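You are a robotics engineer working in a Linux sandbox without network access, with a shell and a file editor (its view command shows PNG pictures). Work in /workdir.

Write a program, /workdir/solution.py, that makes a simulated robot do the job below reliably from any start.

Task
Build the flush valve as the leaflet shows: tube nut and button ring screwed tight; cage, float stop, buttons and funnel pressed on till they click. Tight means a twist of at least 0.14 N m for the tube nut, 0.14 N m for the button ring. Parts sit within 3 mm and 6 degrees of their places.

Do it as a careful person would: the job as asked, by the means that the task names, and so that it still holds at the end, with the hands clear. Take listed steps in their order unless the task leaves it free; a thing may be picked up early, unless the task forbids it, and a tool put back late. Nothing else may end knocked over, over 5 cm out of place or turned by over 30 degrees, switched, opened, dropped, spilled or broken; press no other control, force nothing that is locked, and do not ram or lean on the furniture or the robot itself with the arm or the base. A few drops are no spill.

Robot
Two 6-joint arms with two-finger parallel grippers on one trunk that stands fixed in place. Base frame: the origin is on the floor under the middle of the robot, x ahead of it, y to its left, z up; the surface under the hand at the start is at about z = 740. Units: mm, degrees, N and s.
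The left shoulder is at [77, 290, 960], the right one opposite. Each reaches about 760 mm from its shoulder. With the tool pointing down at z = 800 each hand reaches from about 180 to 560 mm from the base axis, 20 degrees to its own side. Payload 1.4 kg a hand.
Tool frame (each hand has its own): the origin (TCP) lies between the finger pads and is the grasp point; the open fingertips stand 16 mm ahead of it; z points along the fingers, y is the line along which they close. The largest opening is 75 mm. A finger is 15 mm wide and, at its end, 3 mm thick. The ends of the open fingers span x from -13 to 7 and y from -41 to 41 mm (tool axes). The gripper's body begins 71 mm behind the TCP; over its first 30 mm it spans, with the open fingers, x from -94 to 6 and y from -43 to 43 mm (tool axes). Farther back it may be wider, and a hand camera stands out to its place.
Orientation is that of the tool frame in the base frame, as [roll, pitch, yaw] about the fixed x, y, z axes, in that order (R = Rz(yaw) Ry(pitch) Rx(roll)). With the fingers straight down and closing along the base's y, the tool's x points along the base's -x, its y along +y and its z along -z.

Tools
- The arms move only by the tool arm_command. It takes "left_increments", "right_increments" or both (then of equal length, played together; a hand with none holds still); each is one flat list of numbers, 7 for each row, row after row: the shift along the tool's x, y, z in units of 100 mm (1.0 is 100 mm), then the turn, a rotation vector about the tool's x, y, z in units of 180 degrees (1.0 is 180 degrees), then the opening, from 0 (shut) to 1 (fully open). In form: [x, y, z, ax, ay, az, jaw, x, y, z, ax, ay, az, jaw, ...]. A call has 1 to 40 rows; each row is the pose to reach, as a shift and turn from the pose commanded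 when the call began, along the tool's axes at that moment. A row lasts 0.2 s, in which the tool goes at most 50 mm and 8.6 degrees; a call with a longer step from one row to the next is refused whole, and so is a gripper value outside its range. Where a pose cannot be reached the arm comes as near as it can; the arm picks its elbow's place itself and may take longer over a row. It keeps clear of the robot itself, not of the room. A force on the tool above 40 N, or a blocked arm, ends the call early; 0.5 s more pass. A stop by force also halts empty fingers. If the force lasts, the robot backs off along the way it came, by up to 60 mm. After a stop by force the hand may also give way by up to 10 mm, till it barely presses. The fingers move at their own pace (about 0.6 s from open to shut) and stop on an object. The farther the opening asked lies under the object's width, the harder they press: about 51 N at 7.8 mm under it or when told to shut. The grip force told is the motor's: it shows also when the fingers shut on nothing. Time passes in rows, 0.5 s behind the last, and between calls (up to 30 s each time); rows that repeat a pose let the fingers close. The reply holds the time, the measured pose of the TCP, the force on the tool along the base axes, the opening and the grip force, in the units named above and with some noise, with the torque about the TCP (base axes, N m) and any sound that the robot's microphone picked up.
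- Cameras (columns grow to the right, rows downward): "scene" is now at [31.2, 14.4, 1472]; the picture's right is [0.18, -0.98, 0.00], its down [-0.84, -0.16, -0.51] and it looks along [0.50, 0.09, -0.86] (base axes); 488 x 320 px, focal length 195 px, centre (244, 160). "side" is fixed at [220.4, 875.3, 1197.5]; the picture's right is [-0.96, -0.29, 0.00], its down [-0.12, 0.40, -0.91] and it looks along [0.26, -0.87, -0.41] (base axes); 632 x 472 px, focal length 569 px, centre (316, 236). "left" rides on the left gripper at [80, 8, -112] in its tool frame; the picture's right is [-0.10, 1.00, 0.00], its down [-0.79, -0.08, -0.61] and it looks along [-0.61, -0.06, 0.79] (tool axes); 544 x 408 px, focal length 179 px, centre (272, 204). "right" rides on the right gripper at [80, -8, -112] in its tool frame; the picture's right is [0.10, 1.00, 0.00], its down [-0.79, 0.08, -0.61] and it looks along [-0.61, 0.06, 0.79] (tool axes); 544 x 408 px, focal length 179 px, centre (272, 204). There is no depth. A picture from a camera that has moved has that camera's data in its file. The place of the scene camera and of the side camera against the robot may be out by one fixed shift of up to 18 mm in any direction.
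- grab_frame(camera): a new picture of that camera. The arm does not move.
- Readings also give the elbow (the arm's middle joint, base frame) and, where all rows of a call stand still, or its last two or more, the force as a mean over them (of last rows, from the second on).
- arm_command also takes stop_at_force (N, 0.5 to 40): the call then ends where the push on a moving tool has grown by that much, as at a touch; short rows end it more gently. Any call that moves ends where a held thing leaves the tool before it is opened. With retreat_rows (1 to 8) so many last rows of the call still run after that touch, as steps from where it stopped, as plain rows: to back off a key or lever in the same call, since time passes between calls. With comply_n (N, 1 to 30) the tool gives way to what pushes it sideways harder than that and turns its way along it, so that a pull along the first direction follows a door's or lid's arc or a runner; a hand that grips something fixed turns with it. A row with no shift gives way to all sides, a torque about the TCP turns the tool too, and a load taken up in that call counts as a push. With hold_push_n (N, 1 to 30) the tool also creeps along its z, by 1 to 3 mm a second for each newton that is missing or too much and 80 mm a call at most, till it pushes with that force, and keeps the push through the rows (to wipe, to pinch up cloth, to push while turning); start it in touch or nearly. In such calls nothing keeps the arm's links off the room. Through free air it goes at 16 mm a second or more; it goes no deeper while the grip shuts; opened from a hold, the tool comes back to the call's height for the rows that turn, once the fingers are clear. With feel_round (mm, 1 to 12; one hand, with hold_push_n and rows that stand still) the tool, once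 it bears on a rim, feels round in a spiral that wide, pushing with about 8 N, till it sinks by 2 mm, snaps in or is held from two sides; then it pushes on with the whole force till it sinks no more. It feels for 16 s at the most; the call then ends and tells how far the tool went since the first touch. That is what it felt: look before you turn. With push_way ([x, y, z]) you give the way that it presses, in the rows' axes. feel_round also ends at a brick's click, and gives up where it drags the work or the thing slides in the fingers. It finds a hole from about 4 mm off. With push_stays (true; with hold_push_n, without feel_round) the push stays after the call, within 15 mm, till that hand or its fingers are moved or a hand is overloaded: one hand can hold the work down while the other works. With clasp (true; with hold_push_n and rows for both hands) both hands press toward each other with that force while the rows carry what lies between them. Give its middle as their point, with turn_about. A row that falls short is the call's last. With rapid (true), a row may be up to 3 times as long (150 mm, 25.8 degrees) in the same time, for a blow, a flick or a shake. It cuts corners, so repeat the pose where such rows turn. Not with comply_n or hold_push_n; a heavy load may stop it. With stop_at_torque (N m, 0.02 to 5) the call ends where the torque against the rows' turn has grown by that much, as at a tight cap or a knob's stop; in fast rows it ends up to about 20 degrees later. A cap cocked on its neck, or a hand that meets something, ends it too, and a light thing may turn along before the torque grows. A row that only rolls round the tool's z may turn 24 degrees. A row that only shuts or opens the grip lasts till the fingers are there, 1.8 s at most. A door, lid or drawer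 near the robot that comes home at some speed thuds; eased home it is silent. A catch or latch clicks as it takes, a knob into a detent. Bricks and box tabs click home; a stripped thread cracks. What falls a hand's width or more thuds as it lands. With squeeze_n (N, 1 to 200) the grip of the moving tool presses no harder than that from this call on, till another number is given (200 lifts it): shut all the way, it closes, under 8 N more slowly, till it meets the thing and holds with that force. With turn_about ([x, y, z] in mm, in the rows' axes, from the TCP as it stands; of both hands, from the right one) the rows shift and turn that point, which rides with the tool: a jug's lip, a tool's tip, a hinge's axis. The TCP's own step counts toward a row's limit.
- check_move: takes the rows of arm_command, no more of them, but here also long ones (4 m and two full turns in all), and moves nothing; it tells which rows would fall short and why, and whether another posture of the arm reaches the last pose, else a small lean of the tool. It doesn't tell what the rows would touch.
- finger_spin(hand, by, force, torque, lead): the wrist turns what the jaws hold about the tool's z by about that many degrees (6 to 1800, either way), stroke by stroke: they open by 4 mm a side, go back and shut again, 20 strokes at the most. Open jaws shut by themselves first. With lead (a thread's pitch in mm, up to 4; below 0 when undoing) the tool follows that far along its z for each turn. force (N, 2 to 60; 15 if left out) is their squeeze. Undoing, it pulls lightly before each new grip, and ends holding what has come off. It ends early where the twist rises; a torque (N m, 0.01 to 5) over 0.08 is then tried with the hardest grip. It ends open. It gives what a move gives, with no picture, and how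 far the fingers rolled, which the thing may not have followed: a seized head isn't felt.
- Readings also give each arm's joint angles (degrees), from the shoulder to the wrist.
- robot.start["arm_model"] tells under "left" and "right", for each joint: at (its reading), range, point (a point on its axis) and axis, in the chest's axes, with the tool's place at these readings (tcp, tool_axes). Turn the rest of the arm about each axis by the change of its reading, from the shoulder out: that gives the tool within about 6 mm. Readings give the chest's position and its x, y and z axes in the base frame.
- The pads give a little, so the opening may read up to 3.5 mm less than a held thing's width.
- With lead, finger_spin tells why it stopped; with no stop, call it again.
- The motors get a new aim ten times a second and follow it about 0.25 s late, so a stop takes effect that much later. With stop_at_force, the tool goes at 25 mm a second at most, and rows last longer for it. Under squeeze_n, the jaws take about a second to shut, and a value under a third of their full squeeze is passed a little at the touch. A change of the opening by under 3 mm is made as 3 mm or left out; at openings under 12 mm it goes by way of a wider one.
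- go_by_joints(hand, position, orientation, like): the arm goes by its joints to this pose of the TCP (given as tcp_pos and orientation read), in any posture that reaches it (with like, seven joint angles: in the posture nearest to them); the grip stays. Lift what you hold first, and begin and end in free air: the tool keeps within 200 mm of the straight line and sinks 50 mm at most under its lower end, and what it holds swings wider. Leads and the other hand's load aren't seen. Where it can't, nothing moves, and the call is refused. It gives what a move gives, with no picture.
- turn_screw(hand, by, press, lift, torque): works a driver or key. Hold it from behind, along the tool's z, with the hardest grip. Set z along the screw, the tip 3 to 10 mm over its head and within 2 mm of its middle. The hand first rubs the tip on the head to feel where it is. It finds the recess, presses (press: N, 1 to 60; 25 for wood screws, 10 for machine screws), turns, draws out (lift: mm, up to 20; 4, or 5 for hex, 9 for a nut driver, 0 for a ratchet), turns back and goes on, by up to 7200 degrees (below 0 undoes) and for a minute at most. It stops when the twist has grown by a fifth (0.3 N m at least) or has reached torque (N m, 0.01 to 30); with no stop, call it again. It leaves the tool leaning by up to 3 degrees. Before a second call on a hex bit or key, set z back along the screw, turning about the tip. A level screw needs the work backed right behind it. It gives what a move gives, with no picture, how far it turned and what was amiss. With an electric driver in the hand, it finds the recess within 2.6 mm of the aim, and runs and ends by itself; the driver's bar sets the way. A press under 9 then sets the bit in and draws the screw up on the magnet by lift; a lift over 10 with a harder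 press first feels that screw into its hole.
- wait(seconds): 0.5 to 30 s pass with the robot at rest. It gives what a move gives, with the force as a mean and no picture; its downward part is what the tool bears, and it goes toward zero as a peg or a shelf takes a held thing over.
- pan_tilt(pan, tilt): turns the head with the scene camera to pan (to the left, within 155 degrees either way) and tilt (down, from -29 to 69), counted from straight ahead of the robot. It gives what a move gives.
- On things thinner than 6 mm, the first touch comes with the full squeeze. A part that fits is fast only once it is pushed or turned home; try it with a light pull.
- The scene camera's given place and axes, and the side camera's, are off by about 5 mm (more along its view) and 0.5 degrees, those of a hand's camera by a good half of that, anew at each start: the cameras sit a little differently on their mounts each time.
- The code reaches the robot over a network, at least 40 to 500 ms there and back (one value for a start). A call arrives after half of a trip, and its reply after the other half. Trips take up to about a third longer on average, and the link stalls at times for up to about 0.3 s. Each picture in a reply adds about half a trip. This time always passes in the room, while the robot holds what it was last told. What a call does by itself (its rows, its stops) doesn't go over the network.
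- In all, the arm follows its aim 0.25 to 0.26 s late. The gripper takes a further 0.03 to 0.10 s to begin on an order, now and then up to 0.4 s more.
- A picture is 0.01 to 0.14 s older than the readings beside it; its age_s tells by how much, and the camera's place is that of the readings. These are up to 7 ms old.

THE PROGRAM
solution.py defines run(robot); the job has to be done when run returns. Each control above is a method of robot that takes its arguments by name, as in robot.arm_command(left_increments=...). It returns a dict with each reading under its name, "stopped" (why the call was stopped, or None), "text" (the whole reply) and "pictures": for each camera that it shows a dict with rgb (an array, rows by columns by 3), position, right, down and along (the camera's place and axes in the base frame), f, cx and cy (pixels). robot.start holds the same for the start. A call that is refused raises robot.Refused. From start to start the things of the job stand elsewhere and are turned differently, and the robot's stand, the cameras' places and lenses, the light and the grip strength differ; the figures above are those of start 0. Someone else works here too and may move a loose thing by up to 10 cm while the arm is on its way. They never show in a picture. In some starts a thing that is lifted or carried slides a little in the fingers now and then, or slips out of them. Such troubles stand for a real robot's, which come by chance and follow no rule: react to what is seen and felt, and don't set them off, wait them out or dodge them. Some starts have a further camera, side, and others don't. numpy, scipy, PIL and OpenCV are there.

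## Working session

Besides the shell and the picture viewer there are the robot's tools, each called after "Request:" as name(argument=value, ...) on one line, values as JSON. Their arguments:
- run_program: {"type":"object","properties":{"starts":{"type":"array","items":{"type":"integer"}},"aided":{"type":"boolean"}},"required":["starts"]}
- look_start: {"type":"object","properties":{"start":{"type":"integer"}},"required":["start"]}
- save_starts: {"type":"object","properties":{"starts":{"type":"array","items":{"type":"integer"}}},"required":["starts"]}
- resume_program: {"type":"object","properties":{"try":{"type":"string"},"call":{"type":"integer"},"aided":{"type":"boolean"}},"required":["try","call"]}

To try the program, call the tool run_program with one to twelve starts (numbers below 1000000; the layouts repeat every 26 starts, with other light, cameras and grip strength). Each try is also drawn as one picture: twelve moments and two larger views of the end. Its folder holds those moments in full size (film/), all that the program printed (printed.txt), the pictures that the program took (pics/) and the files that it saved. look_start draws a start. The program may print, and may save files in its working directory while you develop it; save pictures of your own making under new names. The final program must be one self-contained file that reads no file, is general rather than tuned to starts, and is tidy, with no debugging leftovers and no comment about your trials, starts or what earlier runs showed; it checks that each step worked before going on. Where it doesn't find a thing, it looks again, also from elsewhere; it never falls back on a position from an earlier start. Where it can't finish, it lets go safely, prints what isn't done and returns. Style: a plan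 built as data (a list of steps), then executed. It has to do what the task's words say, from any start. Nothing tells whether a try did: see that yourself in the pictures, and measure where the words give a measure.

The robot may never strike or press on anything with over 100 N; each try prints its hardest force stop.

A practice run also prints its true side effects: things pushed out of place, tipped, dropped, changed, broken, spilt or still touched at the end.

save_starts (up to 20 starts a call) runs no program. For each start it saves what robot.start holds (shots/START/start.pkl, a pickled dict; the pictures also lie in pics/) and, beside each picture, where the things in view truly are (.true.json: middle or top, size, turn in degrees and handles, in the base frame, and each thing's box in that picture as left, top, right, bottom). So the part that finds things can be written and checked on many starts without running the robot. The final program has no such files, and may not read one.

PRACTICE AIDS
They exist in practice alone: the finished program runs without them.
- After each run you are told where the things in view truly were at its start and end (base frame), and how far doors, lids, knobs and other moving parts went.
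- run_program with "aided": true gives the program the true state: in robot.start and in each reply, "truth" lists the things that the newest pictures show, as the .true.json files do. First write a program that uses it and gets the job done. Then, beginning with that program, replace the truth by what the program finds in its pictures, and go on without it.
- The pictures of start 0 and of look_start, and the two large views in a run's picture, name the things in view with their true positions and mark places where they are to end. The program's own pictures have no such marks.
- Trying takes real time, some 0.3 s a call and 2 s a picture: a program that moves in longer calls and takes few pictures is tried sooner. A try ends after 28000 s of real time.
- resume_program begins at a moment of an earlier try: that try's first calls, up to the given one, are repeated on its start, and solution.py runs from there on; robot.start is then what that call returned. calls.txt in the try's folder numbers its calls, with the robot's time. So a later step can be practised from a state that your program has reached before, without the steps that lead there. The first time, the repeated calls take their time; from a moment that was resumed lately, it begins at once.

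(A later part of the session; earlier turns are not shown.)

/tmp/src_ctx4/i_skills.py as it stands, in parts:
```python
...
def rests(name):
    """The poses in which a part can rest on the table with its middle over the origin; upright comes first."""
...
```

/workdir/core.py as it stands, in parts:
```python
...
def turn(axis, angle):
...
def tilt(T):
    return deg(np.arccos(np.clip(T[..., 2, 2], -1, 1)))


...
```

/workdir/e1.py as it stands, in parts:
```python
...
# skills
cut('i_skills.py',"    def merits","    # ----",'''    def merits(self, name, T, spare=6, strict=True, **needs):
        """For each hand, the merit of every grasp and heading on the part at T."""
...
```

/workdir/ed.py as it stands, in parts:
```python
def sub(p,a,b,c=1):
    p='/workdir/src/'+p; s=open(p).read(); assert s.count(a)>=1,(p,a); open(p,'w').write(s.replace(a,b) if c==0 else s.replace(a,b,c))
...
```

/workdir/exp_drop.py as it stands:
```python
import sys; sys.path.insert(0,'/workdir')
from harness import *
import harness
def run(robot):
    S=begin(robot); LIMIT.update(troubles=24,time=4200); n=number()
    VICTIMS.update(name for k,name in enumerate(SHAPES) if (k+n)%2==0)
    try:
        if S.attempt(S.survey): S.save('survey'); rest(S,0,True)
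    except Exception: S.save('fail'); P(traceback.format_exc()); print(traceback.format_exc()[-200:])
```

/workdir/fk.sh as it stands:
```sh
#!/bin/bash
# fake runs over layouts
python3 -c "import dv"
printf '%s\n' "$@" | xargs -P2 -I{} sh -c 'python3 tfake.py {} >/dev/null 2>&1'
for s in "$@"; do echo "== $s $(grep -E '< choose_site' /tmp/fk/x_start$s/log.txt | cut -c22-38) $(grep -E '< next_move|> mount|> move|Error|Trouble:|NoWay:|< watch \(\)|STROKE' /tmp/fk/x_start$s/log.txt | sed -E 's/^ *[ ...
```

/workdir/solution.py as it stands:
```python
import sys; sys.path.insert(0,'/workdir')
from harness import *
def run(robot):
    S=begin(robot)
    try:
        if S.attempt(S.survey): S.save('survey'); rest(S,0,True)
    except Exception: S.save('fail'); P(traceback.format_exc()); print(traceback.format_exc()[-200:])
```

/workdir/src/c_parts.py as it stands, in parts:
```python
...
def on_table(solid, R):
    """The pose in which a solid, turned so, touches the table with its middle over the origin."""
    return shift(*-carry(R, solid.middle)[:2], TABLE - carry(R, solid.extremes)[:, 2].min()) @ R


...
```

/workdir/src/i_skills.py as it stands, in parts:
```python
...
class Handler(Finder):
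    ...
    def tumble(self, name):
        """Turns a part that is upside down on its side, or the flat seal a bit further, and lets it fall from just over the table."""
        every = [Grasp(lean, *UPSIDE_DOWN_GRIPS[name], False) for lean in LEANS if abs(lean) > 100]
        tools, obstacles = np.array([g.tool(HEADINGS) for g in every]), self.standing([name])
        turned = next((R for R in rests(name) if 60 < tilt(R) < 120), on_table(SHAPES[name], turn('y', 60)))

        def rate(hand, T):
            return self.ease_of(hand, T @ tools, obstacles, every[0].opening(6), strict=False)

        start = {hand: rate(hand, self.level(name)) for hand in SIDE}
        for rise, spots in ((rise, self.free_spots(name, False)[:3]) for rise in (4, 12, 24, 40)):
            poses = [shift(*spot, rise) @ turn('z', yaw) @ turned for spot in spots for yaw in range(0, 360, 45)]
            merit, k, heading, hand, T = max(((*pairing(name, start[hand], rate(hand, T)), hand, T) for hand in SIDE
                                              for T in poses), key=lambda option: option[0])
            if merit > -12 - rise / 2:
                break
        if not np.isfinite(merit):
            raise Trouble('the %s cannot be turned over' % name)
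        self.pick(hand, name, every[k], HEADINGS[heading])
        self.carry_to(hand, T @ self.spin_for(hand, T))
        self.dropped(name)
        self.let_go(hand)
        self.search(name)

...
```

```bash
cd /workdir && cat harness.py; cat ed.py
```

```text
"""dev harness: logging, overlays, checkpoints"""
from dv import *
import traceback,functools,tab
KNOWN=tuple([h+'_'+k+':' for h in SIDE for k in 'tcp_pos,orientation,contact_force,mean force,ft_torque,opening,gripper_force,joint angles,elbow'.split(',')]+['time_s','chest ','head pan','stops so far'])
INJECT={}; VICTIMS=set()
class Logged:
    def __init__(s,robot,n=0): s.r=robot; s.n=n; s.start=robot.start; s.Refused=robot.Refused; s.t=0; s.truth={}; s.last=robot.start
    def __getattr__(s,k):
        if k.startswith('__') or k=='r': raise AttributeError(k)
        f=getattr(s.r,k)
        def g(**a):
            hit=False
            if k=='arm_command' and INJECT.get('hand') and len(a.get(INJECT['hand']+'_increments',[]))>=7*INJECT['rows']:
                key=INJECT.pop('hand')+'_increments'; R=np.reshape(a[key],(-1,7)); R=R[:max(3,int(round(INJECT['at']*len(R))))]; R[-2:,6]=min(1,(INJECT['width']+14)/75); a[key]=R.ravel().tolist(); hit=True
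            s.n+=1; r=f(**a)
            if hit: r=dict(r); r['stopped']='INJECTED: the held thing left the tool'
            pass; s.t=r.get('time_s',s.t); s.last=r
            if r.get('truth'): s.truth={NAME.get(t['name'],t['name']):t for t in r['truth']}
            extra=[l for l in r['text'].split('\n') if l.strip() and not l.startswith(KNOWN) and 'joints allow' not in l and l!=r['stopped']]
            if k!='grab_frame':
                h='left' if 'left_increments' in a or a.get('hand')=='left' else 'right'
                o={x:y for x,y in a.items() if 'incr' not in x}
                P('    #%d %s %s rows %d'%(s.n,k[:3],h[0],len(a.get(h+'_increments',[]))//7),o or '',ns(r.get(h+'_tcp_pos'),1),'F',ns(r.get(h+'_mean force') or r.get(h+'_contact_force'),0),'M',ns(r.get(h+'_ft_torque'),2),'jaw',r.get(h+'_opening'),ns([r.get(h+'_gripper_force')],1),r['stopped'] or '',' | '.join(extra)[:250])
            return r
        return g
LOG=[None,None]
def ns(v,d): return ' '.join('%.*f'%(d,x) for x in v)
def P(*a):
    if LOG[0] is None: LOG[0]=open('log.txt','w')
    print('%6.1f'%(LOG[1].t if LOG[1] else 0),*a,file=LOG[0],flush=True)
def short(v):
    if isinstance(v,np.ndarray) and v.shape==(4,4): return 'T(%.0f,%.0f,%.0f;yaw %.0f tilt %.0f)'%(*v[:3,3],bearing(v[:2,0]),tilt(v))
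    if isinstance(v,np.ndarray) and v.ndim==1 and len(v)>3: return '[%.0f..%.0f]'%(v[0],v[-1])
    if isinstance(v,Fit): return v.part
    if isinstance(v,Grasp): return 'G(h%g l%g)'%(v.height,v.lean)
    if isinstance(v,(tuple,list)): return '('+','.join(short(x) for x in v)[:150]+')'
    if callable(v) or isinstance(v,dict): return '.'
    if isinstance(v,float): return '%.2f'%v
    return str(v)
def traced(cls,names):
    for n in names:
        if not hasattr(cls,n): continue
        def mk(n,f):
            @functools.wraps(f)
            def g(self,*a,**k):
                t=time.process_time(); P('>',n,*map(short,a)); r=f(self,*a,**k)
                if r is not None or time.process_time()-t>3: P('<',n,short(r),'cpu %.1f'%(time.process_time()-t))
                return r
            return g
        setattr(cls,n,mk(n,getattr(cls,n)))
TOP=[c for c in vars(core).values() if isinstance(c,type) and issubclass(c,Scene)][-1]
RNG=np.random.default_rng(abs(hash(os.getcwd()))%999)
class Dev(TOP):
    focus=None
    def study(self,picture,hand,*doubts):
        t=time.process_time(); before=self.belief.copy(); R=super().study(picture,hand,*doubts); B=self.belief; n=self.robot.n
        os.makedirs('ov',exist_ok=True)
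        P('  look',hand[0],'#%d'%n,' '.join('%s%s:%d'%(k[:2],k[-2:],100*q) for k,(e,q) in R.items()),'cpu %.1f'%(time.process_time()-t))
        f=doubts[0][0] if doubts else None
        f=self.focus.part if self.focus and (f=='foot' or f is None) else f
        if f in B:
            extra=''
            if self.focus and self.focus.part==f and norm(self.offset(self.focus)[:2,3])<15:
                O=self.offset(self.focus); extra='seat off %s tilt %s'%(O[:3,3].round(2),deg(O[:2,2]).round(1))
            if B.parent[f] in SIDE: extra+=' in hand %s'%B.local[f][:3,3].round(1)
            P('      ',f,short(B[f]),'moved',(B[f]-before[f])[:3,3].round(1) if f in before else '',extra,'| foot',short(B['foot']) if 'foot' in B else '')
        pickle.dump(dict(shot=dict(f=picture.focal,cx=picture.centre[0]+.5,cy=picture.centre[1]+.5,rgb=picture.rgb.astype(np.uint8),right=picture.stated[:3,0],down=picture.stated[:3,1],along=picture.stated[:3,2],position=picture.stated[:3,3]),
            hand=hand,focus=f,before=small(before),after=small(B,0),doubts=doubts,openings={h:self.arms.opening(h) for h in SIDE},truth=self.robot.truth,rating={k:q for k,(e,q) in R.items()}),open('ov/%04d.pkl'%n,'wb'))
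        return R
    def route(self,hand,goal):
        t=time.process_time(); r=super().route(hand,goal)
        if r is None: P('NOROUTE',hand,'start',why(self,hand,self.arms.joints(hand)),'goal',goal.round(),why(self,hand,goal))
        elif time.process_time()-t>2: P('slow route %.1f'%(time.process_time()-t),len(r))
        return r
    def carry_to(self,hand,T):
        name,g=self.held[hand]
        if name in VICTIMS:
            VICTIMS.discard(name); INJECT.update(hand=hand,rows=6,at=RNG.uniform(.15,.95),width=g.width); builtins.print('%.0f drop'%self.robot.t,name,'%.2f'%INJECT['at'])
        super().carry_to(hand,T); INJECT.pop('hand',None)
    def search(self,*a):
        u=self.unsure(); super().search(*a)
        for n in u:
            t=self.robot.truth.get(n)
            P('FOUND',n,short(self.belief[n]) if n in self.belief else None,'trust %.1f'%self.trust[n],'TRUE',t and (t['centre'],t.get('tilt')))
    def save(self,tag):
        d={k:v for k,v in vars(self).items() if k not in('robot','arms')}; a={k:v for k,v in vars(self.arms).items() if k!='robot'}; a['reply']={k:v for k,v in a['reply'].items() if k!='pictures'}
        pickle.dump((d,a,self.robot.n),open('ck_%s.pkl'%tag.replace(' ','_'),'wb')); P('== checkpoint',tag,'call',self.robot.n)
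def small(B,cov=1):
    B=B.copy(); B.cov=B.cov if cov else None; return B
traced(Dev,'tumble look_on_base relocate hover mount twist hollowness check_ends free_hands attempt prepare lose lower put_aside fetch next_move pick put_down move travel watch bring_on press leave screw stroke choose_site close_on park survey search seize hold_foot regrip clear_away recover'.split())
def begin(robot,ck=None):
    if ck:
        d,a,n=pickle.load(open(ck,'rb')); R=Logged(robot,n); LOG[1]=R; S=Dev.__new__(Dev); vars(S).update(d); S.robot=R; S.arms=Arms.__new__(Arms); vars(S.arms).update(a); S.arms.robot=R; return S
    R=Logged(robot); LOG[1]=R; return Dev(R)
def number(): return int(os.getcwd().split('start')[-1])
def quick_start(S,start):
    B=S.belief
    for n,t in tab.truth(start).items():
        if n in NAME: B.put(NAME[n],None,truepose(t),spread([1,1,.1],[.1,.1,1]) if t['tilt']<45 else spread([1,1,.5],[2,2,2]))
    for h in SIDE: P('cal',S.calibrate(h,Picture(S.robot.start['pictures'][h])))
    for h in SIDE: S.travel(h,PARK[h])
    S.robot.pan_tilt(pan=0,tilt=58)
    S.table,S.leaflet,sc=find_furniture(S.frame('scene')); S.furnish()
    for n in SHAPES: S.trust[n]=SURE+.9
    for h in SIDE:
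        s=SIDE[h]
        for x,y,z,hd,ln in [(300,280,940,-10,0),(400,60,940,-10,25)]:
            S.travel(h,shift(x,y*s,z)@down(hd*s,ln)); pic=S.shoot(h); P('cal',S.calibrate(h,pic),B.local[h+' camera'][:3,3]); S.study(pic,h)
        S.park(h)
def why(S,hand,q):
    """gap per solid/obstacle"""
    q=np.atleast_2d(q); names=['tips','body','cam']+[n for n in S.parts() if S.root(n)==hand]+['upper','fore','wrist']
    obs=list(zip(['wall','leaflet']+[n for n in S.parts() if not S.root(n)],S.standing()))+[('trunk',(TRUNK,np.eye(4)))]+[('other%d'%k,o) for k,o in enumerate(S.other_arm(hand))]
    out=[]
    for n,(s,T) in zip(names,S.arm_solids(hand,q)):
        for m,o in obs:
            if m=='trunk' and n in('upper','fore','wrist'): continue
            g=clearance(s,T,[o]).min()
            if g<19: out.append('%s-%s %.0f'%(n,m,g))
        if headroom(s,T).min()<19: out.append('%s-table %.0f'%(n,headroom(s,T).min()))
    return out
def report(S,start):
    B=S.belief; tr={NAME[n]:t for n,t in tab.truth(start).items() if n in NAME}
    A=np.array([carry(B[n],SHAPES[n].middle)[:2] for n in S.parts()]); Q=np.array([tr[n]['centre'][:2] for n in S.parts()])
    M=cv2.estimateAffinePartial2D(A,Q,method=cv2.LMEDS)[0]; E=norm(A@M[:,:2].T+M[:,2]-Q,axis=1); out=[]
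    for n,e in zip(S.parts(),E):
        k=0 if n in KEYED else 2; a=truepose(tr[n])[:3,k]@B[n][:3,k]; a=deg(np.arccos(np.clip(abs(a) if n in REVERSIBLE and n not in KNOBS else a,-1,1)))
        if e>5 or a>12: out.append((n,int(e),int(a)))
    lf=tab.truth(start).get('leaflet'); L=M[:,:2]@carry(S.leaflet,LEAFLET.middle)[:2]+M[:,2]
    return 'WRONG %s missing %s yaw %.1f err %.1f leaflet %s'%(out,[n for n in SHAPES if n not in B],bearing(M[:,0]),E.mean(),(L-lf['centre'][:2]).round() if lf else '')
import builtins
class Abort(Exception): pass
LIMIT={'troubles':8,'time':3200}; COUNT=[0]
def _print(*a):
    P('PRINT',*a); builtins.print('%.0f'%LOG[1].t,*a); COUNT[0]+=a[0]=='Trouble:'
    if a[0]=='Trouble:' and (COUNT[0]>LIMIT['troubles'] or LOG[1].t>LIMIT['time']): raise Abort()
core.print=_print
_disc=Dev.discover
def disc(self,*a):
    _disc(self,*a); P('  unsure',' '.join('%s:%.1f%s'%(n,self.trust[n],'' if n in self.belief else 'X') for n in self.unsure() if n in a[2]))
Dev.discover=disc
_chart=Dev.chart
def chart(self,tour,overview):
    pickle.dump((tour,overview,self.table,self.leaflet,dict(self.belief.joints),self.mounts),open('tour.pkl','wb')); _chart(self,tour,overview)
    P('RESULT',report(self,number()%26))
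Dev.chart=chart
_ff=core.find_furniture
def ff(p): r=_ff(p); P('furniture',short(r)); return r
core.find_furniture=ff
def rest(S,first=0,prepare=False,last=13):
    undone,fit=list(PLAN[first:last]),None
    if not prepare or S.attempt(S.prepare):
        if prepare: S.save('foot')
        for fit in PLAN[first:last]:
            S.focus=fit; ok=S.attempt(S.mount,fit); S.save(fit.part)
            if ok: undone.remove(fit)
            elif S.belief.parent.get(fit.part)!=fit.base: break
    S.withdraw(fit); core.print('UNDONE',[f.part for f in undone],'calls',S.robot.n,'cpu %.0f'%time.process_time())
def sub(p,a,b,c=1):
    p='/workdir/src/'+p; s=open(p).read(); assert s.count(a)>=1,(p,a); open(p,'w').write(s.replace(a,b) if c==0 else s.replace(a,b,c))
def cut(p,a,b,new):
    p='/workdir/src/'+p; s=open(p).read(); i=s.index(a); j=s.index(b,i) if b else len(s); open(p,'w').write(s[:i]+new+s[j:])
```

```bash
cd /workdir && python3 - <<'E'
from ed import *
sub('i_skills.py','''"""Turns a part that is upside down on its side, or the flat seal a bit further, and lets it fall from just over the table."""''','''"""Turns a part that is upside down towards upright, and lets it go just over the table."""''')
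sub('i_skills.py','''turned = next((R for R in rests(name) if 60 < tilt(R) < 120), on_table(SHAPES[name], turn('y', 60)))''','''turned = next((R for R in rests(name) if 60 < tilt(R) < tilt(self.belief[name]) - 20),
                      on_table(SHAPES[name], turn('y', 60)))''')
E
python3 -c "import dv"; time python3 t42.py 029_start54; time ./fk.sh 1 5 9 13
```

```text
tube        
nut          [180: Tr-130@4  | Tr-130@4  | Tr-130@4 ]
seal         [180: Tr165@4  | Tr165@4  | Tl165@4 ] [145: Tr115@4  | Tr-105@12  | Tl115@4 ]
piston       [180: Tr140@4  | Tl140@4  | Tr-130@4 ]
ring float  
cage         [180: r135>90 l-45>0 r10 | l135>90 r-45>0 r5 | l135>90 r-45>0 r5]
side float  
float stop   [180: Tr145@12  | Tl145@12  | Tl145@12 ] [180: Tl145@12  | Tr145@12  | Tl145@12 ]
cover       
button ring 
small button [180: Tl145@12  | Tr145@12  | Tr145@12 ] [180: Tr145@12  | Tl145@12  | Tr145@12 ]
large button [180: Tr145@12  | Tl-130@12  | Tl-130@12 ] [180: Tr-130@12  | Tl-130@12  | Tl-130@12 ]
funnel       [180: Tr-125@12  | Tr-125@12  | Tr-125@12 ]
== 1 T(340,-45,740;yaw |ring float l0T |foot  r-5T |tube r10 |nut r-30 STROKE right G(h9.5 l-25) ((30.0), (-90.0)) |seal r-15 |piston l-5 |ring float r10 |cage l-50T r10 |side float l-15 |float stop r5 |cover r0 |button ring r5 STROKE right G(h9.5 l5) ((150.0), (0.0)) |small button r-40 |large button r10 |funnel r5 
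== 5 T(370,-105,740;ya |foot  l20T |tube r60 |nut r-25 STROKE right G(h9.5 l-25) ((30.0), (-105.0)) |seal l-30 |piston l25 |ring float l35 |cage l-45T r10 |side float l-15 |float stop r0 |cover r40 |button ring r10 STROKE right G(h9.5 l5) ((135.0), (-15.0)) |small button r100T l-40 |large button r25 |funnel r10 
== 9 T(325,-45,740;yaw |side float l0T |foot  r0T |tube r15 |nut r-30 STROKE right G(h9.5 l-25) ((30.0), (-90.0)) |seal l40T r-15 |piston l25 |ring float r15 |cage l-50T r10 |side float l-15 |float stop l10 |cover r10 |button ring r5 STROKE right G(h9.5 l5) ((135.0), (-15.0)) |small button r125T l-40 |large button r20 |funnel r5 
== 13 T(310,30,740;yaw  |foot  l0T |tube r45 |nut l-25 STROKE left G(h9.5 l-30) ((90.0), (-15.0)) |seal l-15 |piston l5 |ring float l20 |cage l-45T l10 |side float l0 |float stop l10 |cover r5 |button ring l25 STROKE left G(h9.5 l5) ((45.0), (-105.0)) |small button r-105T r-40 |large button l25 |funnel r15 
real	1m35.061s
user	1m33.383s
sys	0m1.319s

real	2m14.072s
user	4m14.713s
sys	0m0.871s
```

```bash
cd /workdir && cp exp_drop.py solution.py
```

```text
(no output)
```

Request:
run_program(starts=[62,63,64,65,67,68,69], aided=true)

```text
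start 62: the program ran to its end; ended at 1698 s after 1327 calls; force stops 1, the hardest at 40 N; side effects: none; picture: runs/030_start62/film.png
truly, at the start (base frame, mm): valve foot middle [388.0, 193.0, 790.0], turned -85.0 degrees; valve seal middle [385.0, 448.0, 747.0], turned 137.0 degrees; valve piston middle [441.0, -112.0, 774.0], turned 55.0 degrees; ring float middle [526.0, -8.0, 755.0], turned -82.0 degrees; overflow tube middle [654.0, -149.0, 807.0], turned -66.0 degrees; side float middle [526.0, 373.0, 754.0], turned -76.0 degrees; valve cover middle [660.0, -282.0, 755.0], turned -15.0 degrees; tube nut middle [627.0, 52.0, 747.0], turned -134.0 degrees; valve cage middle [507.0, 141.0, 768.0], turned 108.0 degrees; float stop middle [583.0, 399.0, 748.0], turned -51.0 degrees; button ring middle [458.0, -455.0, 747.0], turned -111.0 degrees; large flush button middle [442.0, -251.0, 749.0], turned 65.0 degrees; small flush button middle [343.0, -209.0, 747.0], turned -106.0 degrees; overflow funnel middle [444.0, -364.0, 753.0], turned 115.0 degrees
truly, at the end (base frame, mm): valve foot middle [376.0, 112.0, 790.0], turned 79.0 degrees; valve seal middle [374.0, 103.0, 763.0], turned -158.0 degrees; valve piston middle [374.0, 104.0, 804.0], turned -79.0 degrees; ring float middle [374.0, 104.0, 789.0], turned -173.0 degrees; overflow tube middle [386.0, 166.0, 823.0], turned -34.0 degrees; side float middle [365.0, 54.0, 804.0], turned -107.0 degrees; valve cover middle [379.0, 130.0, 864.0], turned 78.0 degrees; tube nut middle [386.0, 166.0, 772.0], turned 76.0 degrees; valve cage middle [374.0, 103.0, 806.0], turned -96.0 degrees; float stop middle [364.0, 54.0, 837.0], turned -43.0 degrees; button ring middle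 [374.0, 104.0, 870.0], turned -142.0 degrees; large flush button middle [372.0, 94.0, 880.0], turned 80.0 degrees; small flush button middle [376.0, 116.0, 880.0], turned 34.0 degrees; overflow funnel middle [386.0, 166.0, 891.0], turned -124.0 degrees
97 Trouble: the cage is not where it was
140 drop cage 0.47
144 Trouble: INJECTED: the held thing left the tool
220 drop foot 0.84
227 Trouble: INJECTED: the held thing left the tool
354 drop nut 0.52
356 Trouble: INJECTED: the held thing left the tool
752 drop piston 0.39
762 Trouble: INJECTED: the held thing left the tool
1095 drop float stop 0.61
1101 Trouble: INJECTED: the held thing left the tool
1282 drop button ring 0.22
1285 Trouble: INJECTED: the held thing left the tool
1405 drop small button 0.86
1410 Trouble: INJECTED: the held thing left the tool
1698 UNDONE [] calls 1327 cpu 428

start 63: the program ran to its end; ended at 968 s after 596 calls; force stops 0; side effects: none; picture: runs/030_start63/film.png
truly, at the start (base frame, mm): valve foot middle [483.0, 98.0, 790.0], turned -61.0 degrees; valve seal middle [441.0, 230.0, 747.0], turned -165.0 degrees; valve piston middle [335.0, 334.0, 774.0], turned -110.0 degrees; ring float middle [362.0, 147.0, 755.0], turned -112.0 degrees; overflow tube middle [416.0, -125.0, 807.0], turned -56.0 degrees; side float middle [472.0, -75.0, 754.0], turned 96.0 degrees; valve cover middle [380.0, -240.0, 755.0], turned 3.0 degrees; tube nut middle [532.0, -139.0, 747.0], turned 163.0 degrees; valve cage middle [464.0, 340.0, 768.0], turned -30.0 degrees; float stop middle [382.0, 412.0, 748.0], turned 102.0 degrees; button ring middle [286.0, -320.0, 747.0], turned 6.0 degrees; large flush button middle [322.0, 26.0, 749.0], turned 77.0 degrees;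 small flush button middle [542.0, -337.0, 747.0], turned -118.0 degrees; overflow funnel middle [603.0, -291.0, 753.0], turned 114.0 degrees; leaflet middle [717.0, 145.0, 873.0], turned -97.0 degrees
truly, at the end (base frame, mm): valve foot middle [333.0, 55.0, 790.0], turned 85.0 degrees; valve seal middle [388.0, 74.0, 747.0], turned -69.0 degrees; valve piston middle [335.0, 334.0, 774.0], turned -110.0 degrees; ring float middle [467.0, 559.0, 755.0], turned -54.0 degrees; overflow tube middle [337.0, 110.0, 823.0], turned 65.0 degrees; side float middle [472.0, -75.0, 754.0], turned 96.0 degrees; valve cover middle [380.0, -240.0, 755.0], turned 3.0 degrees; tube nut middle [337.0, 110.0, 772.0], turned 53.0 degrees; valve cage middle [464.0, 340.0, 768.0], turned -30.0 degrees; float stop middle [382.0, 412.0, 748.0], turned 102.0 degrees; button ring middle [286.0, -320.0, 747.0], turned 6.0 degrees; large flush button middle [294.0, -88.0, 750.0], turned -117.0 degrees; small flush button middle [542.0, -337.0, 747.0], turned -118.0 degrees; overflow funnel middle [603.0, -291.0, 753.0], turned 114.0 degrees
87 drop ring float 0.82
92 Trouble: INJECTED: the held thing left the tool
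130 drop large button 0.76
134 Trouble: INJECTED: the held thing left the tool
208 drop tube 0.25
215 Trouble: INJECTED: the held thing left the tool
680 drop seal 0.74
690 Trouble: INJECTED: the held thing left the tool
735 Trouble: the seal is not where it was
770 Trouble: the seal is not where it was
828 Trouble: the seal is not where it was
861 Trouble: the seal is not where it was
907 Trouble: the seal is not where it was
957 Trouble: the fingers missed the seal
968 UNDONE ['seal', 'piston', 'ring float', 'cage', 'side float', 'float stop', 'cover', 'button ring', 'small button', 'large button', 'funnel'] calls 596 cpu 258

start 64: the program ran to its end; ended at 567 s after 292 calls; force stops 0; side effects: none; picture: runs/030_start64/film.png
truly, at the start (base frame, mm): valve foot middle [459.0, 155.0, 790.0], turned -165.0 degrees; valve seal middle [306.0, 421.0, 747.0], turned 73.0 degrees; valve piston middle [343.0, 610.0, 774.0], turned -119.0 degrees; ring float middle [554.0, 428.0, 755.0], turned -134.0 degrees; overflow tube middle [513.0, 6.0, 807.0], turned -85.0 degrees; side float middle [270.0, 314.0, 754.0], turned -16.0 degrees; valve cover middle [390.0, -184.0, 755.0], turned -99.0 degrees; tube nut middle [327.0, 85.0, 747.0], turned -41.0 degrees; valve cage middle [283.0, 233.0, 768.0], turned 93.0 degrees; float stop middle [413.0, 405.0, 748.0], turned 144.0 degrees; button ring middle [421.0, -53.0, 747.0], turned -62.0 degrees; large flush button middle [604.0, 299.0, 749.0], turned -98.0 degrees; small flush button middle [315.0, 26.0, 747.0], turned -102.0 degrees; overflow funnel middle [298.0, -57.0, 753.0], turned -39.0 degrees
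truly, at the end (base frame, mm): valve foot middle [300.0, -37.0, 790.0], turned -92.0 degrees; valve seal middle [306.0, 421.0, 747.0], turned 73.0 degrees; valve piston middle [343.0, 610.0, 774.0], turned -119.0 degrees; ring float middle [554.0, 428.0, 755.0], turned -134.0 degrees; overflow tube middle [400.0, 120.0, 761.0], turned -104.0 degrees; side float middle [270.0, 314.0, 754.0], turned -16.0 degrees; valve cover middle [390.0, -184.0, 755.0], turned -99.0 degrees; tube nut middle [404.0, 193.0, 747.0], turned -14.0 degrees; valve cage middle [283.0, 233.0, 768.0], turned 93.0 degrees; float stop middle [413.0, 405.0, 748.0], turned 144.0 degrees; button ring middle [421.0, -53.0, 747.0], turned -62.0 degrees; large flush button middle [604.0, 299.0, 749.0], turned -98.0 degrees; small flush button middle [282.0, 145.0, 747.0], turned -88.0 degrees; overflow funnel middle [368.0, -364.0, 753.0], turned -50.0 degrees
116 drop small button 0.20
119 Trouble: INJECTED: the held thing left the tool
242 drop foot 0.88
247 Trouble: INJECTED: the held thing left the tool
308 drop nut 0.85
311 Trouble: INJECTED: the held thing left the tool
404 Trouble: the tube is not where it was
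551 Trouble: no grasp brings the tube nearer to its place
566 Trouble: no grasp brings the tube nearer to its place
566 Trouble: no grasp brings the tube nearer to its place
566 Trouble: no grasp brings the tube nearer to its place
566 Trouble: no grasp brings the tube nearer to its place
566 Trouble: no grasp brings the tube nearer to its place
566 UNDONE ['tube', 'nut', 'seal', 'piston', 'ring float', 'cage', 'side float', 'float stop', 'cover', 'button ring', 'small button', 'large button', 'funnel'] calls 292 cpu 235

start 65: the program ran to its end; ended at 2369 s after 1552 calls; force stops 0; side effects: valve funnel is still touched; picture: runs/030_start65/film.png
truly, at the start (base frame, mm): valve foot middle [416.0, 215.0, 790.0], turned 128.0 degrees; valve seal middle [589.0, 424.0, 747.0], turned 5.0 degrees; valve piston middle [300.0, 350.0, 774.0], turned -87.0 degrees; ring float middle [616.0, 297.0, 755.0], turned -115.0 degrees; overflow tube middle [626.0, -19.0, 807.0], turned -94.0 degrees; side float middle [562.0, 141.0, 754.0], turned 114.0 degrees; valve cover middle [564.0, -252.0, 755.0], turned -150.0 degrees; tube nut middle [334.0, -153.0, 747.0], turned -163.0 degrees; valve cage middle [422.0, 408.0, 768.0], turned -44.0 degrees; float stop middle [553.0, 221.0, 748.0], turned -119.0 degrees; button ring middle [557.0, 6.0, 747.0], turned -11.0 degrees; large flush button middle [618.0, 184.0, 749.0], turned 145.0 degrees; small flush button middle [399.0, -42.0, 747.0], turned -49.0 degrees; overflow funnel middle [417.0, -135.0, 753.0], turned 159.0 degrees
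truly, at the end (base frame, mm): valve foot middle [344.0, 86.0, 790.0], turned 76.0 degrees; valve seal middle [343.0, 77.0, 763.0], turned -159.0 degrees; valve piston middle [342.0, 77.0, 804.0], turned 162.0 degrees; ring float middle [342.0, 76.0, 789.0], turned -171.0 degrees; overflow tube middle [358.0, 140.0, 823.0], turned -176.0 degrees; side float middle [330.0, 28.0, 804.0], turned 120.0 degrees; valve cover middle [349.0, 103.0, 864.0], turned 74.0 degrees; tube nut middle [358.0, 139.0, 772.0], turned -138.0 degrees; valve cage middle [342.0, 77.0, 806.0], turned 156.0 degrees; float stop middle [330.0, 29.0, 837.0], turned -102.0 degrees; button ring middle [342.0, 78.0, 870.0], turned 15.0 degrees; large flush button middle [339.0, 68.0, 880.0], turned 40.0 degrees; small flush button middle [345.0, 90.0, 880.0], turned -45.0 degrees; overflow funnel middle [211.0, 451.0, 987.0], turned 90.0 degrees
131 drop tube 0.19
134 Trouble: INJECTED: the held thing left the tool
663 drop seal 0.70
674 Trouble: INJECTED: the held thing left the tool
836 drop ring float 0.16
838 Trouble: INJECTED: the held thing left the tool
1063 drop side float 0.29
1071 Trouble: INJECTED: the held thing left the tool
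1233 drop cover 0.27
1236 Trouble: INJECTED: the held thing left the tool
1758 drop large button 0.71
1765 Trouble: INJECTED: the held thing left the tool
1974 drop funnel 0.49
1980 Trouble: INJECTED: the held thing left the tool
2160 Trouble: cannot find the funnel
2319 Trouble: stopped in row 17 (right hand): the arm was blocked; the commanded pose is now the measured one
2346 Trouble: stopped in row 13 (right hand): the arm was blocked; the commanded pose is now the measured one
2352 Trouble: stopped in row 14 (right hand): the arm was blocked; the commanded pose is now the measured one
2359 Trouble: stopped in row 9 (right hand): the arm was blocked; the commanded pose is now the measured one
2365 Trouble: stopped in row 11 (right hand): the arm was blocked; the commanded pose is now the measured one
2368 UNDONE ['funnel'] calls 1552 cpu 453

start 67: the program ran to its end; ended at 831 s after 438 calls; force stops 1, the hardest at 40 N; side effects: valve nut on the floor; picture: runs/030_start67/film.png
truly, at the start (base frame, mm): valve foot middle [503.0, 100.0, 790.0], turned 160.0 degrees; valve seal middle [306.0, 3.0, 747.0], turned -142.0 degrees; valve piston middle [359.0, 404.0, 774.0], turned -166.0 degrees; ring float middle [346.0, 204.0, 755.0], turned -148.0 degrees; overflow tube middle [528.0, -228.0, 807.0], turned -89.0 degrees; side float middle [366.0, 79.0, 754.0], turned 128.0 degrees; valve cover middle [554.0, -360.0, 755.0], turned 115.0 degrees; tube nut middle [373.0, -269.0, 747.0], turned -113.0 degrees; valve cage middle [465.0, 258.0, 768.0], turned 53.0 degrees; float stop middle [518.0, 352.0, 748.0], turned 133.0 degrees; button ring middle [414.0, -91.0, 747.0], turned 86.0 degrees; large flush button middle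 [421.0, -18.0, 749.0], turned 64.0 degrees; small flush button middle [362.0, -186.0, 747.0], turned 43.0 degrees; overflow funnel middle [344.0, -403.0, 753.0], turned 117.0 degrees
truly, at the end (base frame, mm): 
95 drop seal 0.83
98 Trouble: INJECTED: the held thing left the tool
129 drop side float 0.33
133 Trouble: INJECTED: the held thing left the tool
207 drop tube 0.90
218 Trouble: INJECTED: the held thing left the tool
231 Trouble: no grasp brings the tube nearer to its place
242 Trouble: no grasp brings the tube nearer to its place
452 Trouble: the right hand falls short of the seat
492 Trouble: the nut is not where it was
514 Trouble: stopped in row 15 (right hand): the force on the tool passed its limit at 40 N (the readings are from after the stop); the commanded pose is now the measured one
647 Trouble: the right hand does not get round the nut
662 Trouble: the nut is not where it was
784 Trouble: the right hand does not get round the nut
823 Trouble: the right hand does not get round the nut
831 UNDONE ['nut', 'seal', 'piston', 'ring float', 'cage', 'side float', 'float stop', 'cover', 'button ring', 'small button', 'large button', 'funnel'] calls 438 cpu 243

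start 68: the program ran to its end; ended at 2191 s after 1497 calls; force stops 0; side effects: none; picture: runs/030_start68/film.png
truly, at the start (base frame, mm): valve foot middle [566.0, -59.0, 790.0], turned -91.0 degrees; valve seal middle [313.0, -8.0, 747.0], turned 174.0 degrees; valve piston middle [601.0, 108.0, 774.0], turned 168.0 degrees; ring float middle [472.0, 128.0, 755.0], turned 70.0 degrees; overflow tube middle [635.0, -242.0, 807.0], turned -76.0 degrees; side float middle [394.0, 307.0, 754.0], turned -145.0 degrees; valve cover middle [695.0, -396.0, 755.0], turned -77.0 degrees; tube nut middle [429.0, -210.0, 747.0], turned 8.0 degrees; valve cage middle [504.0, 239.0, 768.0], turned 173.0 degrees; float stop middle [405.0, 407.0, 748.0], turned -131.0 degrees; button ring middle [436.0, -465.0, 747.0], turned 136.0 degrees; large flush button middle [389.0, -344.0, 749.0], turned 149.0 degrees; small flush button middle [475.0, -356.0, 747.0], turned -177.0 degrees; overflow funnel middle [463.0, -289.0, 753.0], turned 127.0 degrees
truly, at the end (base frame, mm): valve foot middle [330.0, 58.0, 790.0], turned 83.0 degrees; valve seal middle [330.0, 49.0, 763.0], turned 127.0 degrees; valve piston middle [330.0, 49.0, 804.0], turned 145.0 degrees; ring float middle [331.0, 49.0, 789.0], turned -25.0 degrees; overflow tube middle [337.0, 112.0, 823.0], turned -75.0 degrees; side float middle [324.0, -1.0, 804.0], turned 30.0 degrees; valve cover middle [332.0, 76.0, 864.0], turned 83.0 degrees; tube nut middle [337.0, 113.0, 772.0], turned 60.0 degrees; valve cage middle [329.0, 49.0, 806.0], turned -176.0 degrees; float stop middle [324.0, 0.0, 837.0], turned 101.0 degrees; button ring middle [329.0, 50.0, 870.0], turned -169.0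 degrees; large flush button middle [328.0, 40.0, 880.0], turned 138.0 degrees; small flush button middle [330.0, 62.0, 880.0], turned 13.0 degrees; overflow funnel middle [337.0, 113.0, 891.0], turned -117.0 degrees
115 Trouble: the right hand does not get round the foot
132 drop foot 0.16
135 Trouble: INJECTED: the held thing left the tool
266 drop nut 0.24
273 Trouble: INJECTED: the held thing left the tool
731 drop piston 0.75
740 Trouble: INJECTED: the held thing left the tool
953 drop cage 0.44
958 Trouble: INJECTED: the held thing left the tool
1222 drop float stop 0.32
1230 Trouble: INJECTED: the held thing left the tool
1384 drop button ring 0.44
1391 Trouble: INJECTED: the held thing left the tool
1756 drop small button 0.43
1759 Trouble: INJECTED: the held thing left the tool
2153 Trouble: the funnel has not clicked
2191 UNDONE [] calls 1497 cpu 438

start 69: the program ran to its end; ended at 2437 s after 1570 calls; force stops 0; side effects: none; picture: runs/030_start69/film.png
truly, at the start (base frame, mm): valve foot middle [475.0, -99.0, 790.0], turned -90.0 degrees; valve seal middle [338.0, -186.0, 747.0], turned 35.0 degrees; valve piston middle [568.0, 2.0, 774.0], turned 8.0 degrees; ring float middle [448.0, 139.0, 755.0], turned -42.0 degrees; overflow tube middle [594.0, -245.0, 807.0], turned -56.0 degrees; side float middle [437.0, 67.0, 754.0], turned -83.0 degrees; valve cover middle [539.0, -427.0, 755.0], turned 104.0 degrees; tube nut middle [356.0, -55.0, 747.0], turned -14.0 degrees; valve cage middle [588.0, -121.0, 768.0], turned -31.0 degrees; float stop middle [536.0, 192.0, 748.0], turned 103.0 degrees; button ring middle [405.0, -282.0, 747.0], turned 69.0 degrees; large flush button middle [633.0, -6.0, 749.0], turned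 -129.0 degrees; small flush button middle [423.0, -206.0, 747.0], turned 52.0 degrees; overflow funnel middle [381.0, -386.0, 753.0], turned 98.0 degrees
truly, at the end (base frame, mm): valve foot middle [331.0, 82.0, 790.0], turned 81.0 degrees; valve seal middle [329.0, 73.0, 763.0], turned 150.0 degrees; valve piston middle [330.0, 73.0, 804.0], turned 29.0 degrees; ring float middle [330.0, 73.0, 789.0], turned -94.0 degrees; overflow tube middle [339.0, 136.0, 823.0], turned 14.0 degrees; side float middle [489.0, -149.0, 754.0], turned -25.0 degrees; valve cover middle [334.0, 98.0, 864.0], turned 80.0 degrees; tube nut middle [339.0, 136.0, 772.0], turned -156.0 degrees; valve cage middle [329.0, 73.0, 806.0], turned 139.0 degrees; float stop middle [322.0, 23.0, 837.0], turned 20.0 degrees; button ring middle [329.0, 73.0, 870.0], turned 147.0 degrees; large flush button middle [327.0, 63.0, 880.0], turned 158.0 degrees; small flush button middle [331.0, 84.0, 880.0], turned -47.0 degrees; overflow funnel middle [339.0, 136.0, 891.0], turned -119.0 degrees
145 drop tube 0.47
149 Trouble: INJECTED: the held thing left the tool
822 drop seal 0.31
830 Trouble: INJECTED: the held thing left the tool
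1000 drop ring float 0.43
1003 Trouble: INJECTED: the held thing left the tool
1249 drop side float 0.89
1259 Trouble: INJECTED: the held thing left the tool
1288 Trouble: the fingers missed the side float
1319 Trouble: the fingers missed the side float
1368 Trouble: the fingers missed the side float
1399 Trouble: the fingers missed the side float
1434 Trouble: the fingers missed the side float
1471 Trouble: the fingers missed the side float
1573 drop cover 0.86
1584 Trouble: INJECTED: the held thing left the tool
2066 drop large button 0.74
2069 Trouble: INJECTED: the held thing left the tool
2327 drop funnel 0.23
2334 Trouble: INJECTED: the held thing left the tool
2437 UNDONE ['side float'] calls 1570 cpu 508
```

```bash
cd /workdir
cat lg2.sh; ./lg2.sh 030_start63 680 800 | cut -c1-220 | head -120
```

```text
#!/bin/bash
# lg2.sh run t0 t1 [keep-regex for ratings] : compact log by sim time
awk -v a=$2 -v b=$3 '$1>=a && $1<=b' runs/$1/log.txt | python3 -c "
import sys,re
keep=re.compile('${4:-foot}')
out=[]
for l in sys.stdin:
    l=re.sub(r' +',' ',l.strip()); t,_,l=l.partition(' ')
    if re.match(r'[<>] (fetch|next_move [a-z ]+\(\(|travel|close_on|bring_on|hover|pick|free_hands|search|attempt|mount .*\(|leave|watch .*T)',l): continue
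    if l.startswith('look'):
        w=l.split(); out.append('  L'+w[1]+w[2]+' '+' '.join(x for x in w[3:-2] if keep.match(x))); continue
    if ' moved ' in l:
        l=re.sub(r'\| foot.*|^.* moved|in hand.*','',l); out[-1]+=' mv'+re.sub(r'(\.\d)\d+',r'\1',l).replace('[ ','[').replace(' ]',']').replace('seat ',''); continue
    l=re.sub(r' arm | rows ',' ',l); l=re.sub(r' cpu.*|(left|right) hand out of reach.*',lambda m:' OOR' if 'reach' in m[0] else '',l); l=re.sub(r'M \S+ \S+ (\S+)',r'M\1',l); l=re.sub(r'stopped in row (\d+).*',r'STOP\1',l).replace('squeeze_n','sq').replace(\"'\",'')
    out.append(l[:130])
print('\n'.join(out))
"
#448 l 4 438.6 220.7 791.1 F -0 1 0 M0.02 jaw 18.0 16.0
  Ll#450  mv [-0. 0.7 -0.3] 
> park right
#451 r 3 328.6 -4.0 872.0 F 3 2 -2 M0.04 jaw 24.0 0.0
#452 r 15 200.0 -446.3 1000.9 F 3 -3 2 M0.02 jaw 24.0 0.0
#453 l 15 383.1 34.3 918.7 F 4 -3 0 M-0.06 jaw 33.0 0.0 INJECTED: the held thing left the tool heard: thud
PRINT Trouble: INJECTED: the held thing left the tool
#454 l 1 {sq: 200} 382.4 34.8 918.9 F -4 2 -1 M0.01 jaw 15.9 0.0
#455 l 1 {sq: 2.5} 381.4 35.4 916.9 F 1 -0 0 M0.03 jaw 0.0 0.0
> lose seal
#456 l 3 381.0 34.3 917.1 F 1 0 0 M-0.02 jaw 0.0 0.1
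#457 l 1 {sq: 200} 381.3 34.1 916.9 F -0 -0 -0 M0.02 jaw 27.0 0.2
#458 l 4 381.3 39.5 951.0 F -1 1 -1 M0.01 jaw 27.0 0.1
#459 l 7 338.4 -95.6 841.3 F 5 -8 -1 M-0.01 jaw 27.0 0.1
  Ll#460 foot:85
  Ll#460 foot:85 mv [1.2 0.2 -0.] 
unsure seal:0.2
#461 l 20 565.0 165.1 831.5 F 1 -0 0 M-0.02 jaw 27.0 0.0
  Ll#463 foot:37 mv [-0.3 -0.3 0.1] 
  Ll#463 foot:35 mv [-0. -0.1 0.] 
unsure seal:0.4
#464 l 13 493.8 -37.8 837.2 F -9 8 -0 M0.08 jaw 27.0 0.1
  Ll#466  mv [-0. 0. -0.] 
  Ll#466  mv [-0. -0. -0.] 
unsure seal:0.1
#467 l 9 463.8 17.4 844.4 F 2 -2 1 M-0.01 jaw 27.0 0.1
  Ll#469 foot:81 mv [-0.1 -0.1 0.] 
  Ll#469 foot:81 mv [-0. -0. 0.] 
unsure seal:0.1
#470 l 19 463.6 183.5 833.2 F -5 2 -1 M0.03 jaw 27.0 0.0
  Ll#471 foot:62 mv [-0.1 -0. 0.] 
  Ll#471 foot:63 mv [-0. -0.1 0.] 
unsure seal:0.9
#472 l 9 496.2 -32.2 837.2 F -5 4 -1 M-0.02 jaw 27.0 0.1
  Ll#473  mv [-0. 0. -0.] 
  Ll#473  mv [-0. -0. -0.] 
unsure seal:0.6
FOUND seal T(390,75,757;yaw 22 tilt 145) trust 1.2 TRUE ([386.0, 67.0, 755.0], 21)
> mount seal
> tumble seal
> seize left seal G(h1.9 l-105) 165.00
#474 l 1 {sq: 200} 496.7 -32.0 837.2 F -5 5 -1 M-0.01 jaw 60.0 0.0
#475 l 6 386.7 56.5 875.9 F 2 -2 0 M-0.04 jaw 60.0 0.1
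#476 l 6 389.2 55.6 804.5 F 1 0 0 M0.03 jaw 60.0 0.0
  Ll#477 foot:77 mv [-0.1 -0. -0.] 
  Ll#477 foot:77 mv [-0. 0. 0.] 
  Ll#477 foot:77 mv [-0. 0. 0.] 
  Ll#477 foot:77 mv [-0. 0. 0.] 
  Ll#477 foot:77 mv [-24.8 -17.6 -0.] 
  Ll#477 foot:77 mv [-23.2 -14. -0.] 
  Ll#478 foot:78 mv [0. -0.1 0.] 
#479 l 3 389.0 55.8 791.6 F 0 -0 0 M0.03 jaw 60.0 0.0
#480 l 4 387.5 58.7 766.7 F 2 -3 -0 M0.02 jaw 60.0 0.0
  Ll#482 foot:72 mv [-0. -0. 0.] 
  Ll#482 foot:73 mv [-22.2 -12.1 0.] 
  Ll#482 foot:73 mv [-0. -0. 0.] 
  Ll#482 foot:73 mv [-0. -0. 0.] 
  Ll#482 foot:73 mv [-0. -0. 0.] 
  Ll#482 foot:73 mv [-0. -0. 0.] 
  Ll#483 foot:71 mv [-0. 0.1 0.] 
  Ll#483 foot:71 mv [-21.3 -14.8 0.] 
  Ll#483 foot:71 mv [-20.5 -14.1 0.] 
  Ll#483 foot:71 mv [-0. 0.1 0.] 
  Ll#483 foot:71 mv [-0. 0.1 0.] 
  Ll#483 foot:71 mv [-0. 0.1 0.] 
> lose seal
PRINT Trouble: the seal is not where it was
> park left
#484 l 6 389.6 60.5 887.6 F -0 1 -2 M0.00 jaw 60.0 0.0
#485 l 14 202.4 451.7 1002.4 F 1 -0 0 M0.04 jaw 60.0 0.0
> park right
#486 l 20 501.2 -12.4 836.7 F -3 2 0 M0.01 jaw 60.0 0.0
  Ll#488 foot:80 mv [0.1 -0.2 0.] 
  Ll#488 foot:80 mv [0.1 -0.2 0.] 
unsure seal:0.7
#489 l 12 262.4 -19.8 841.7 F 1 -4 1 M-0.05 jaw 60.0 0.1
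  Ll#491 foot:80 mv [0. -0. 0.] 
  Ll#491 foot:80 mv [-0. 0. 0.] 
unsure seal:0.0
#492 l 13 526.1 59.0 838.0 F -4 0 -0 M0.02 jaw 60.0 0.1
  Ll#494 foot:79 mv [-0.3 0.5 0.] 
  Ll#494 foot:81 mv [-0.2 0.5 0.] 
unsure
FOUND seal T(389,75,757;yaw 23 tilt 145) trust 1.3 TRUE ([386.0, 67.0, 755.0], 21)
> mount seal
> tumble seal
> seize left seal G(h1.9 l-105) 165.00
#495 l 1 {sq: 200} 526.2 59.0 838.0 F -3 1 -0 M0.06 jaw 60.0 0.0
#496 l 18 388.3 59.6 875.7 F 5 -4 1 M-0.04 jaw 60.0 0.1
#497 l 6 391.6 55.0 802.3 F -0 0 1 M0.00 jaw 60.0 0.0
  Ll#499 foot:78 mv [-0.1 0.1 -0.] 
  Ll#499 foot:78 mv [-0. -0. -0.] 
  Ll#499 foot:78 mv [-20. -9.5 -0.] 
  Ll#499 foot:78 mv [-0. -0. -0.] 
  Ll#499 foot:78 mv [-24.4 -17.2 -0.] 
  Ll#499 foot:78 mv [-0. -0. -0.] 
  Ll#500 foot:78 mv [0. -0.1 0.] 
  Ll#500 foot:78 mv [0. -0.1 0.] 
  Ll#500 foot:78 mv [-19.2 -8.6 -0.] 
  Ll#500 foot:78 mv [0. -0.1 0.] 
  Ll#500 foot:78 mv [0. -0.1 0.] 
  Ll#500 foot:78 mv [0. -0.1 0.] 
> lose seal
PRINT Trouble: the seal is not where it was
> park left
#501 l 4 393.7 56.6 878.5 F -0 0 -2 M-0.01 jaw 60.0 0.0
#502 l 17 204.1 452.6 1002.4 F 0 0 0 M-0.02 jaw 60.0 0.0
> park right
#503 l 15 513.0 126.4 835.9 F -6 3 0 M-0.03 jaw 60.0 0.0
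  Ll#504 foot:39 mv [-0.1 0.1 -0.] 
  Ll#504 foot:40 mv [-0. 0. -0.] 
unsure seal:0.6
#505 l 13 352.9 -77.6 842.0 F 0 -0 -1 M0.01 jaw 60.0 0.0
  Ll#506 foot:81 mv [-0. 0.1 0.] 
  Ll#506 foot:80 mv [0. 0. -0.] 
unsure seal:0.6
#507 l 11 493.6 -34.4 835.7 F 9 -8 0 M-0.04 jaw 60.0 0.1
  Ll#509  mv [-0. -0. 0.] 
  Ll#509  mv [-0. -0. 0.] 
unsure seal:0.6
```

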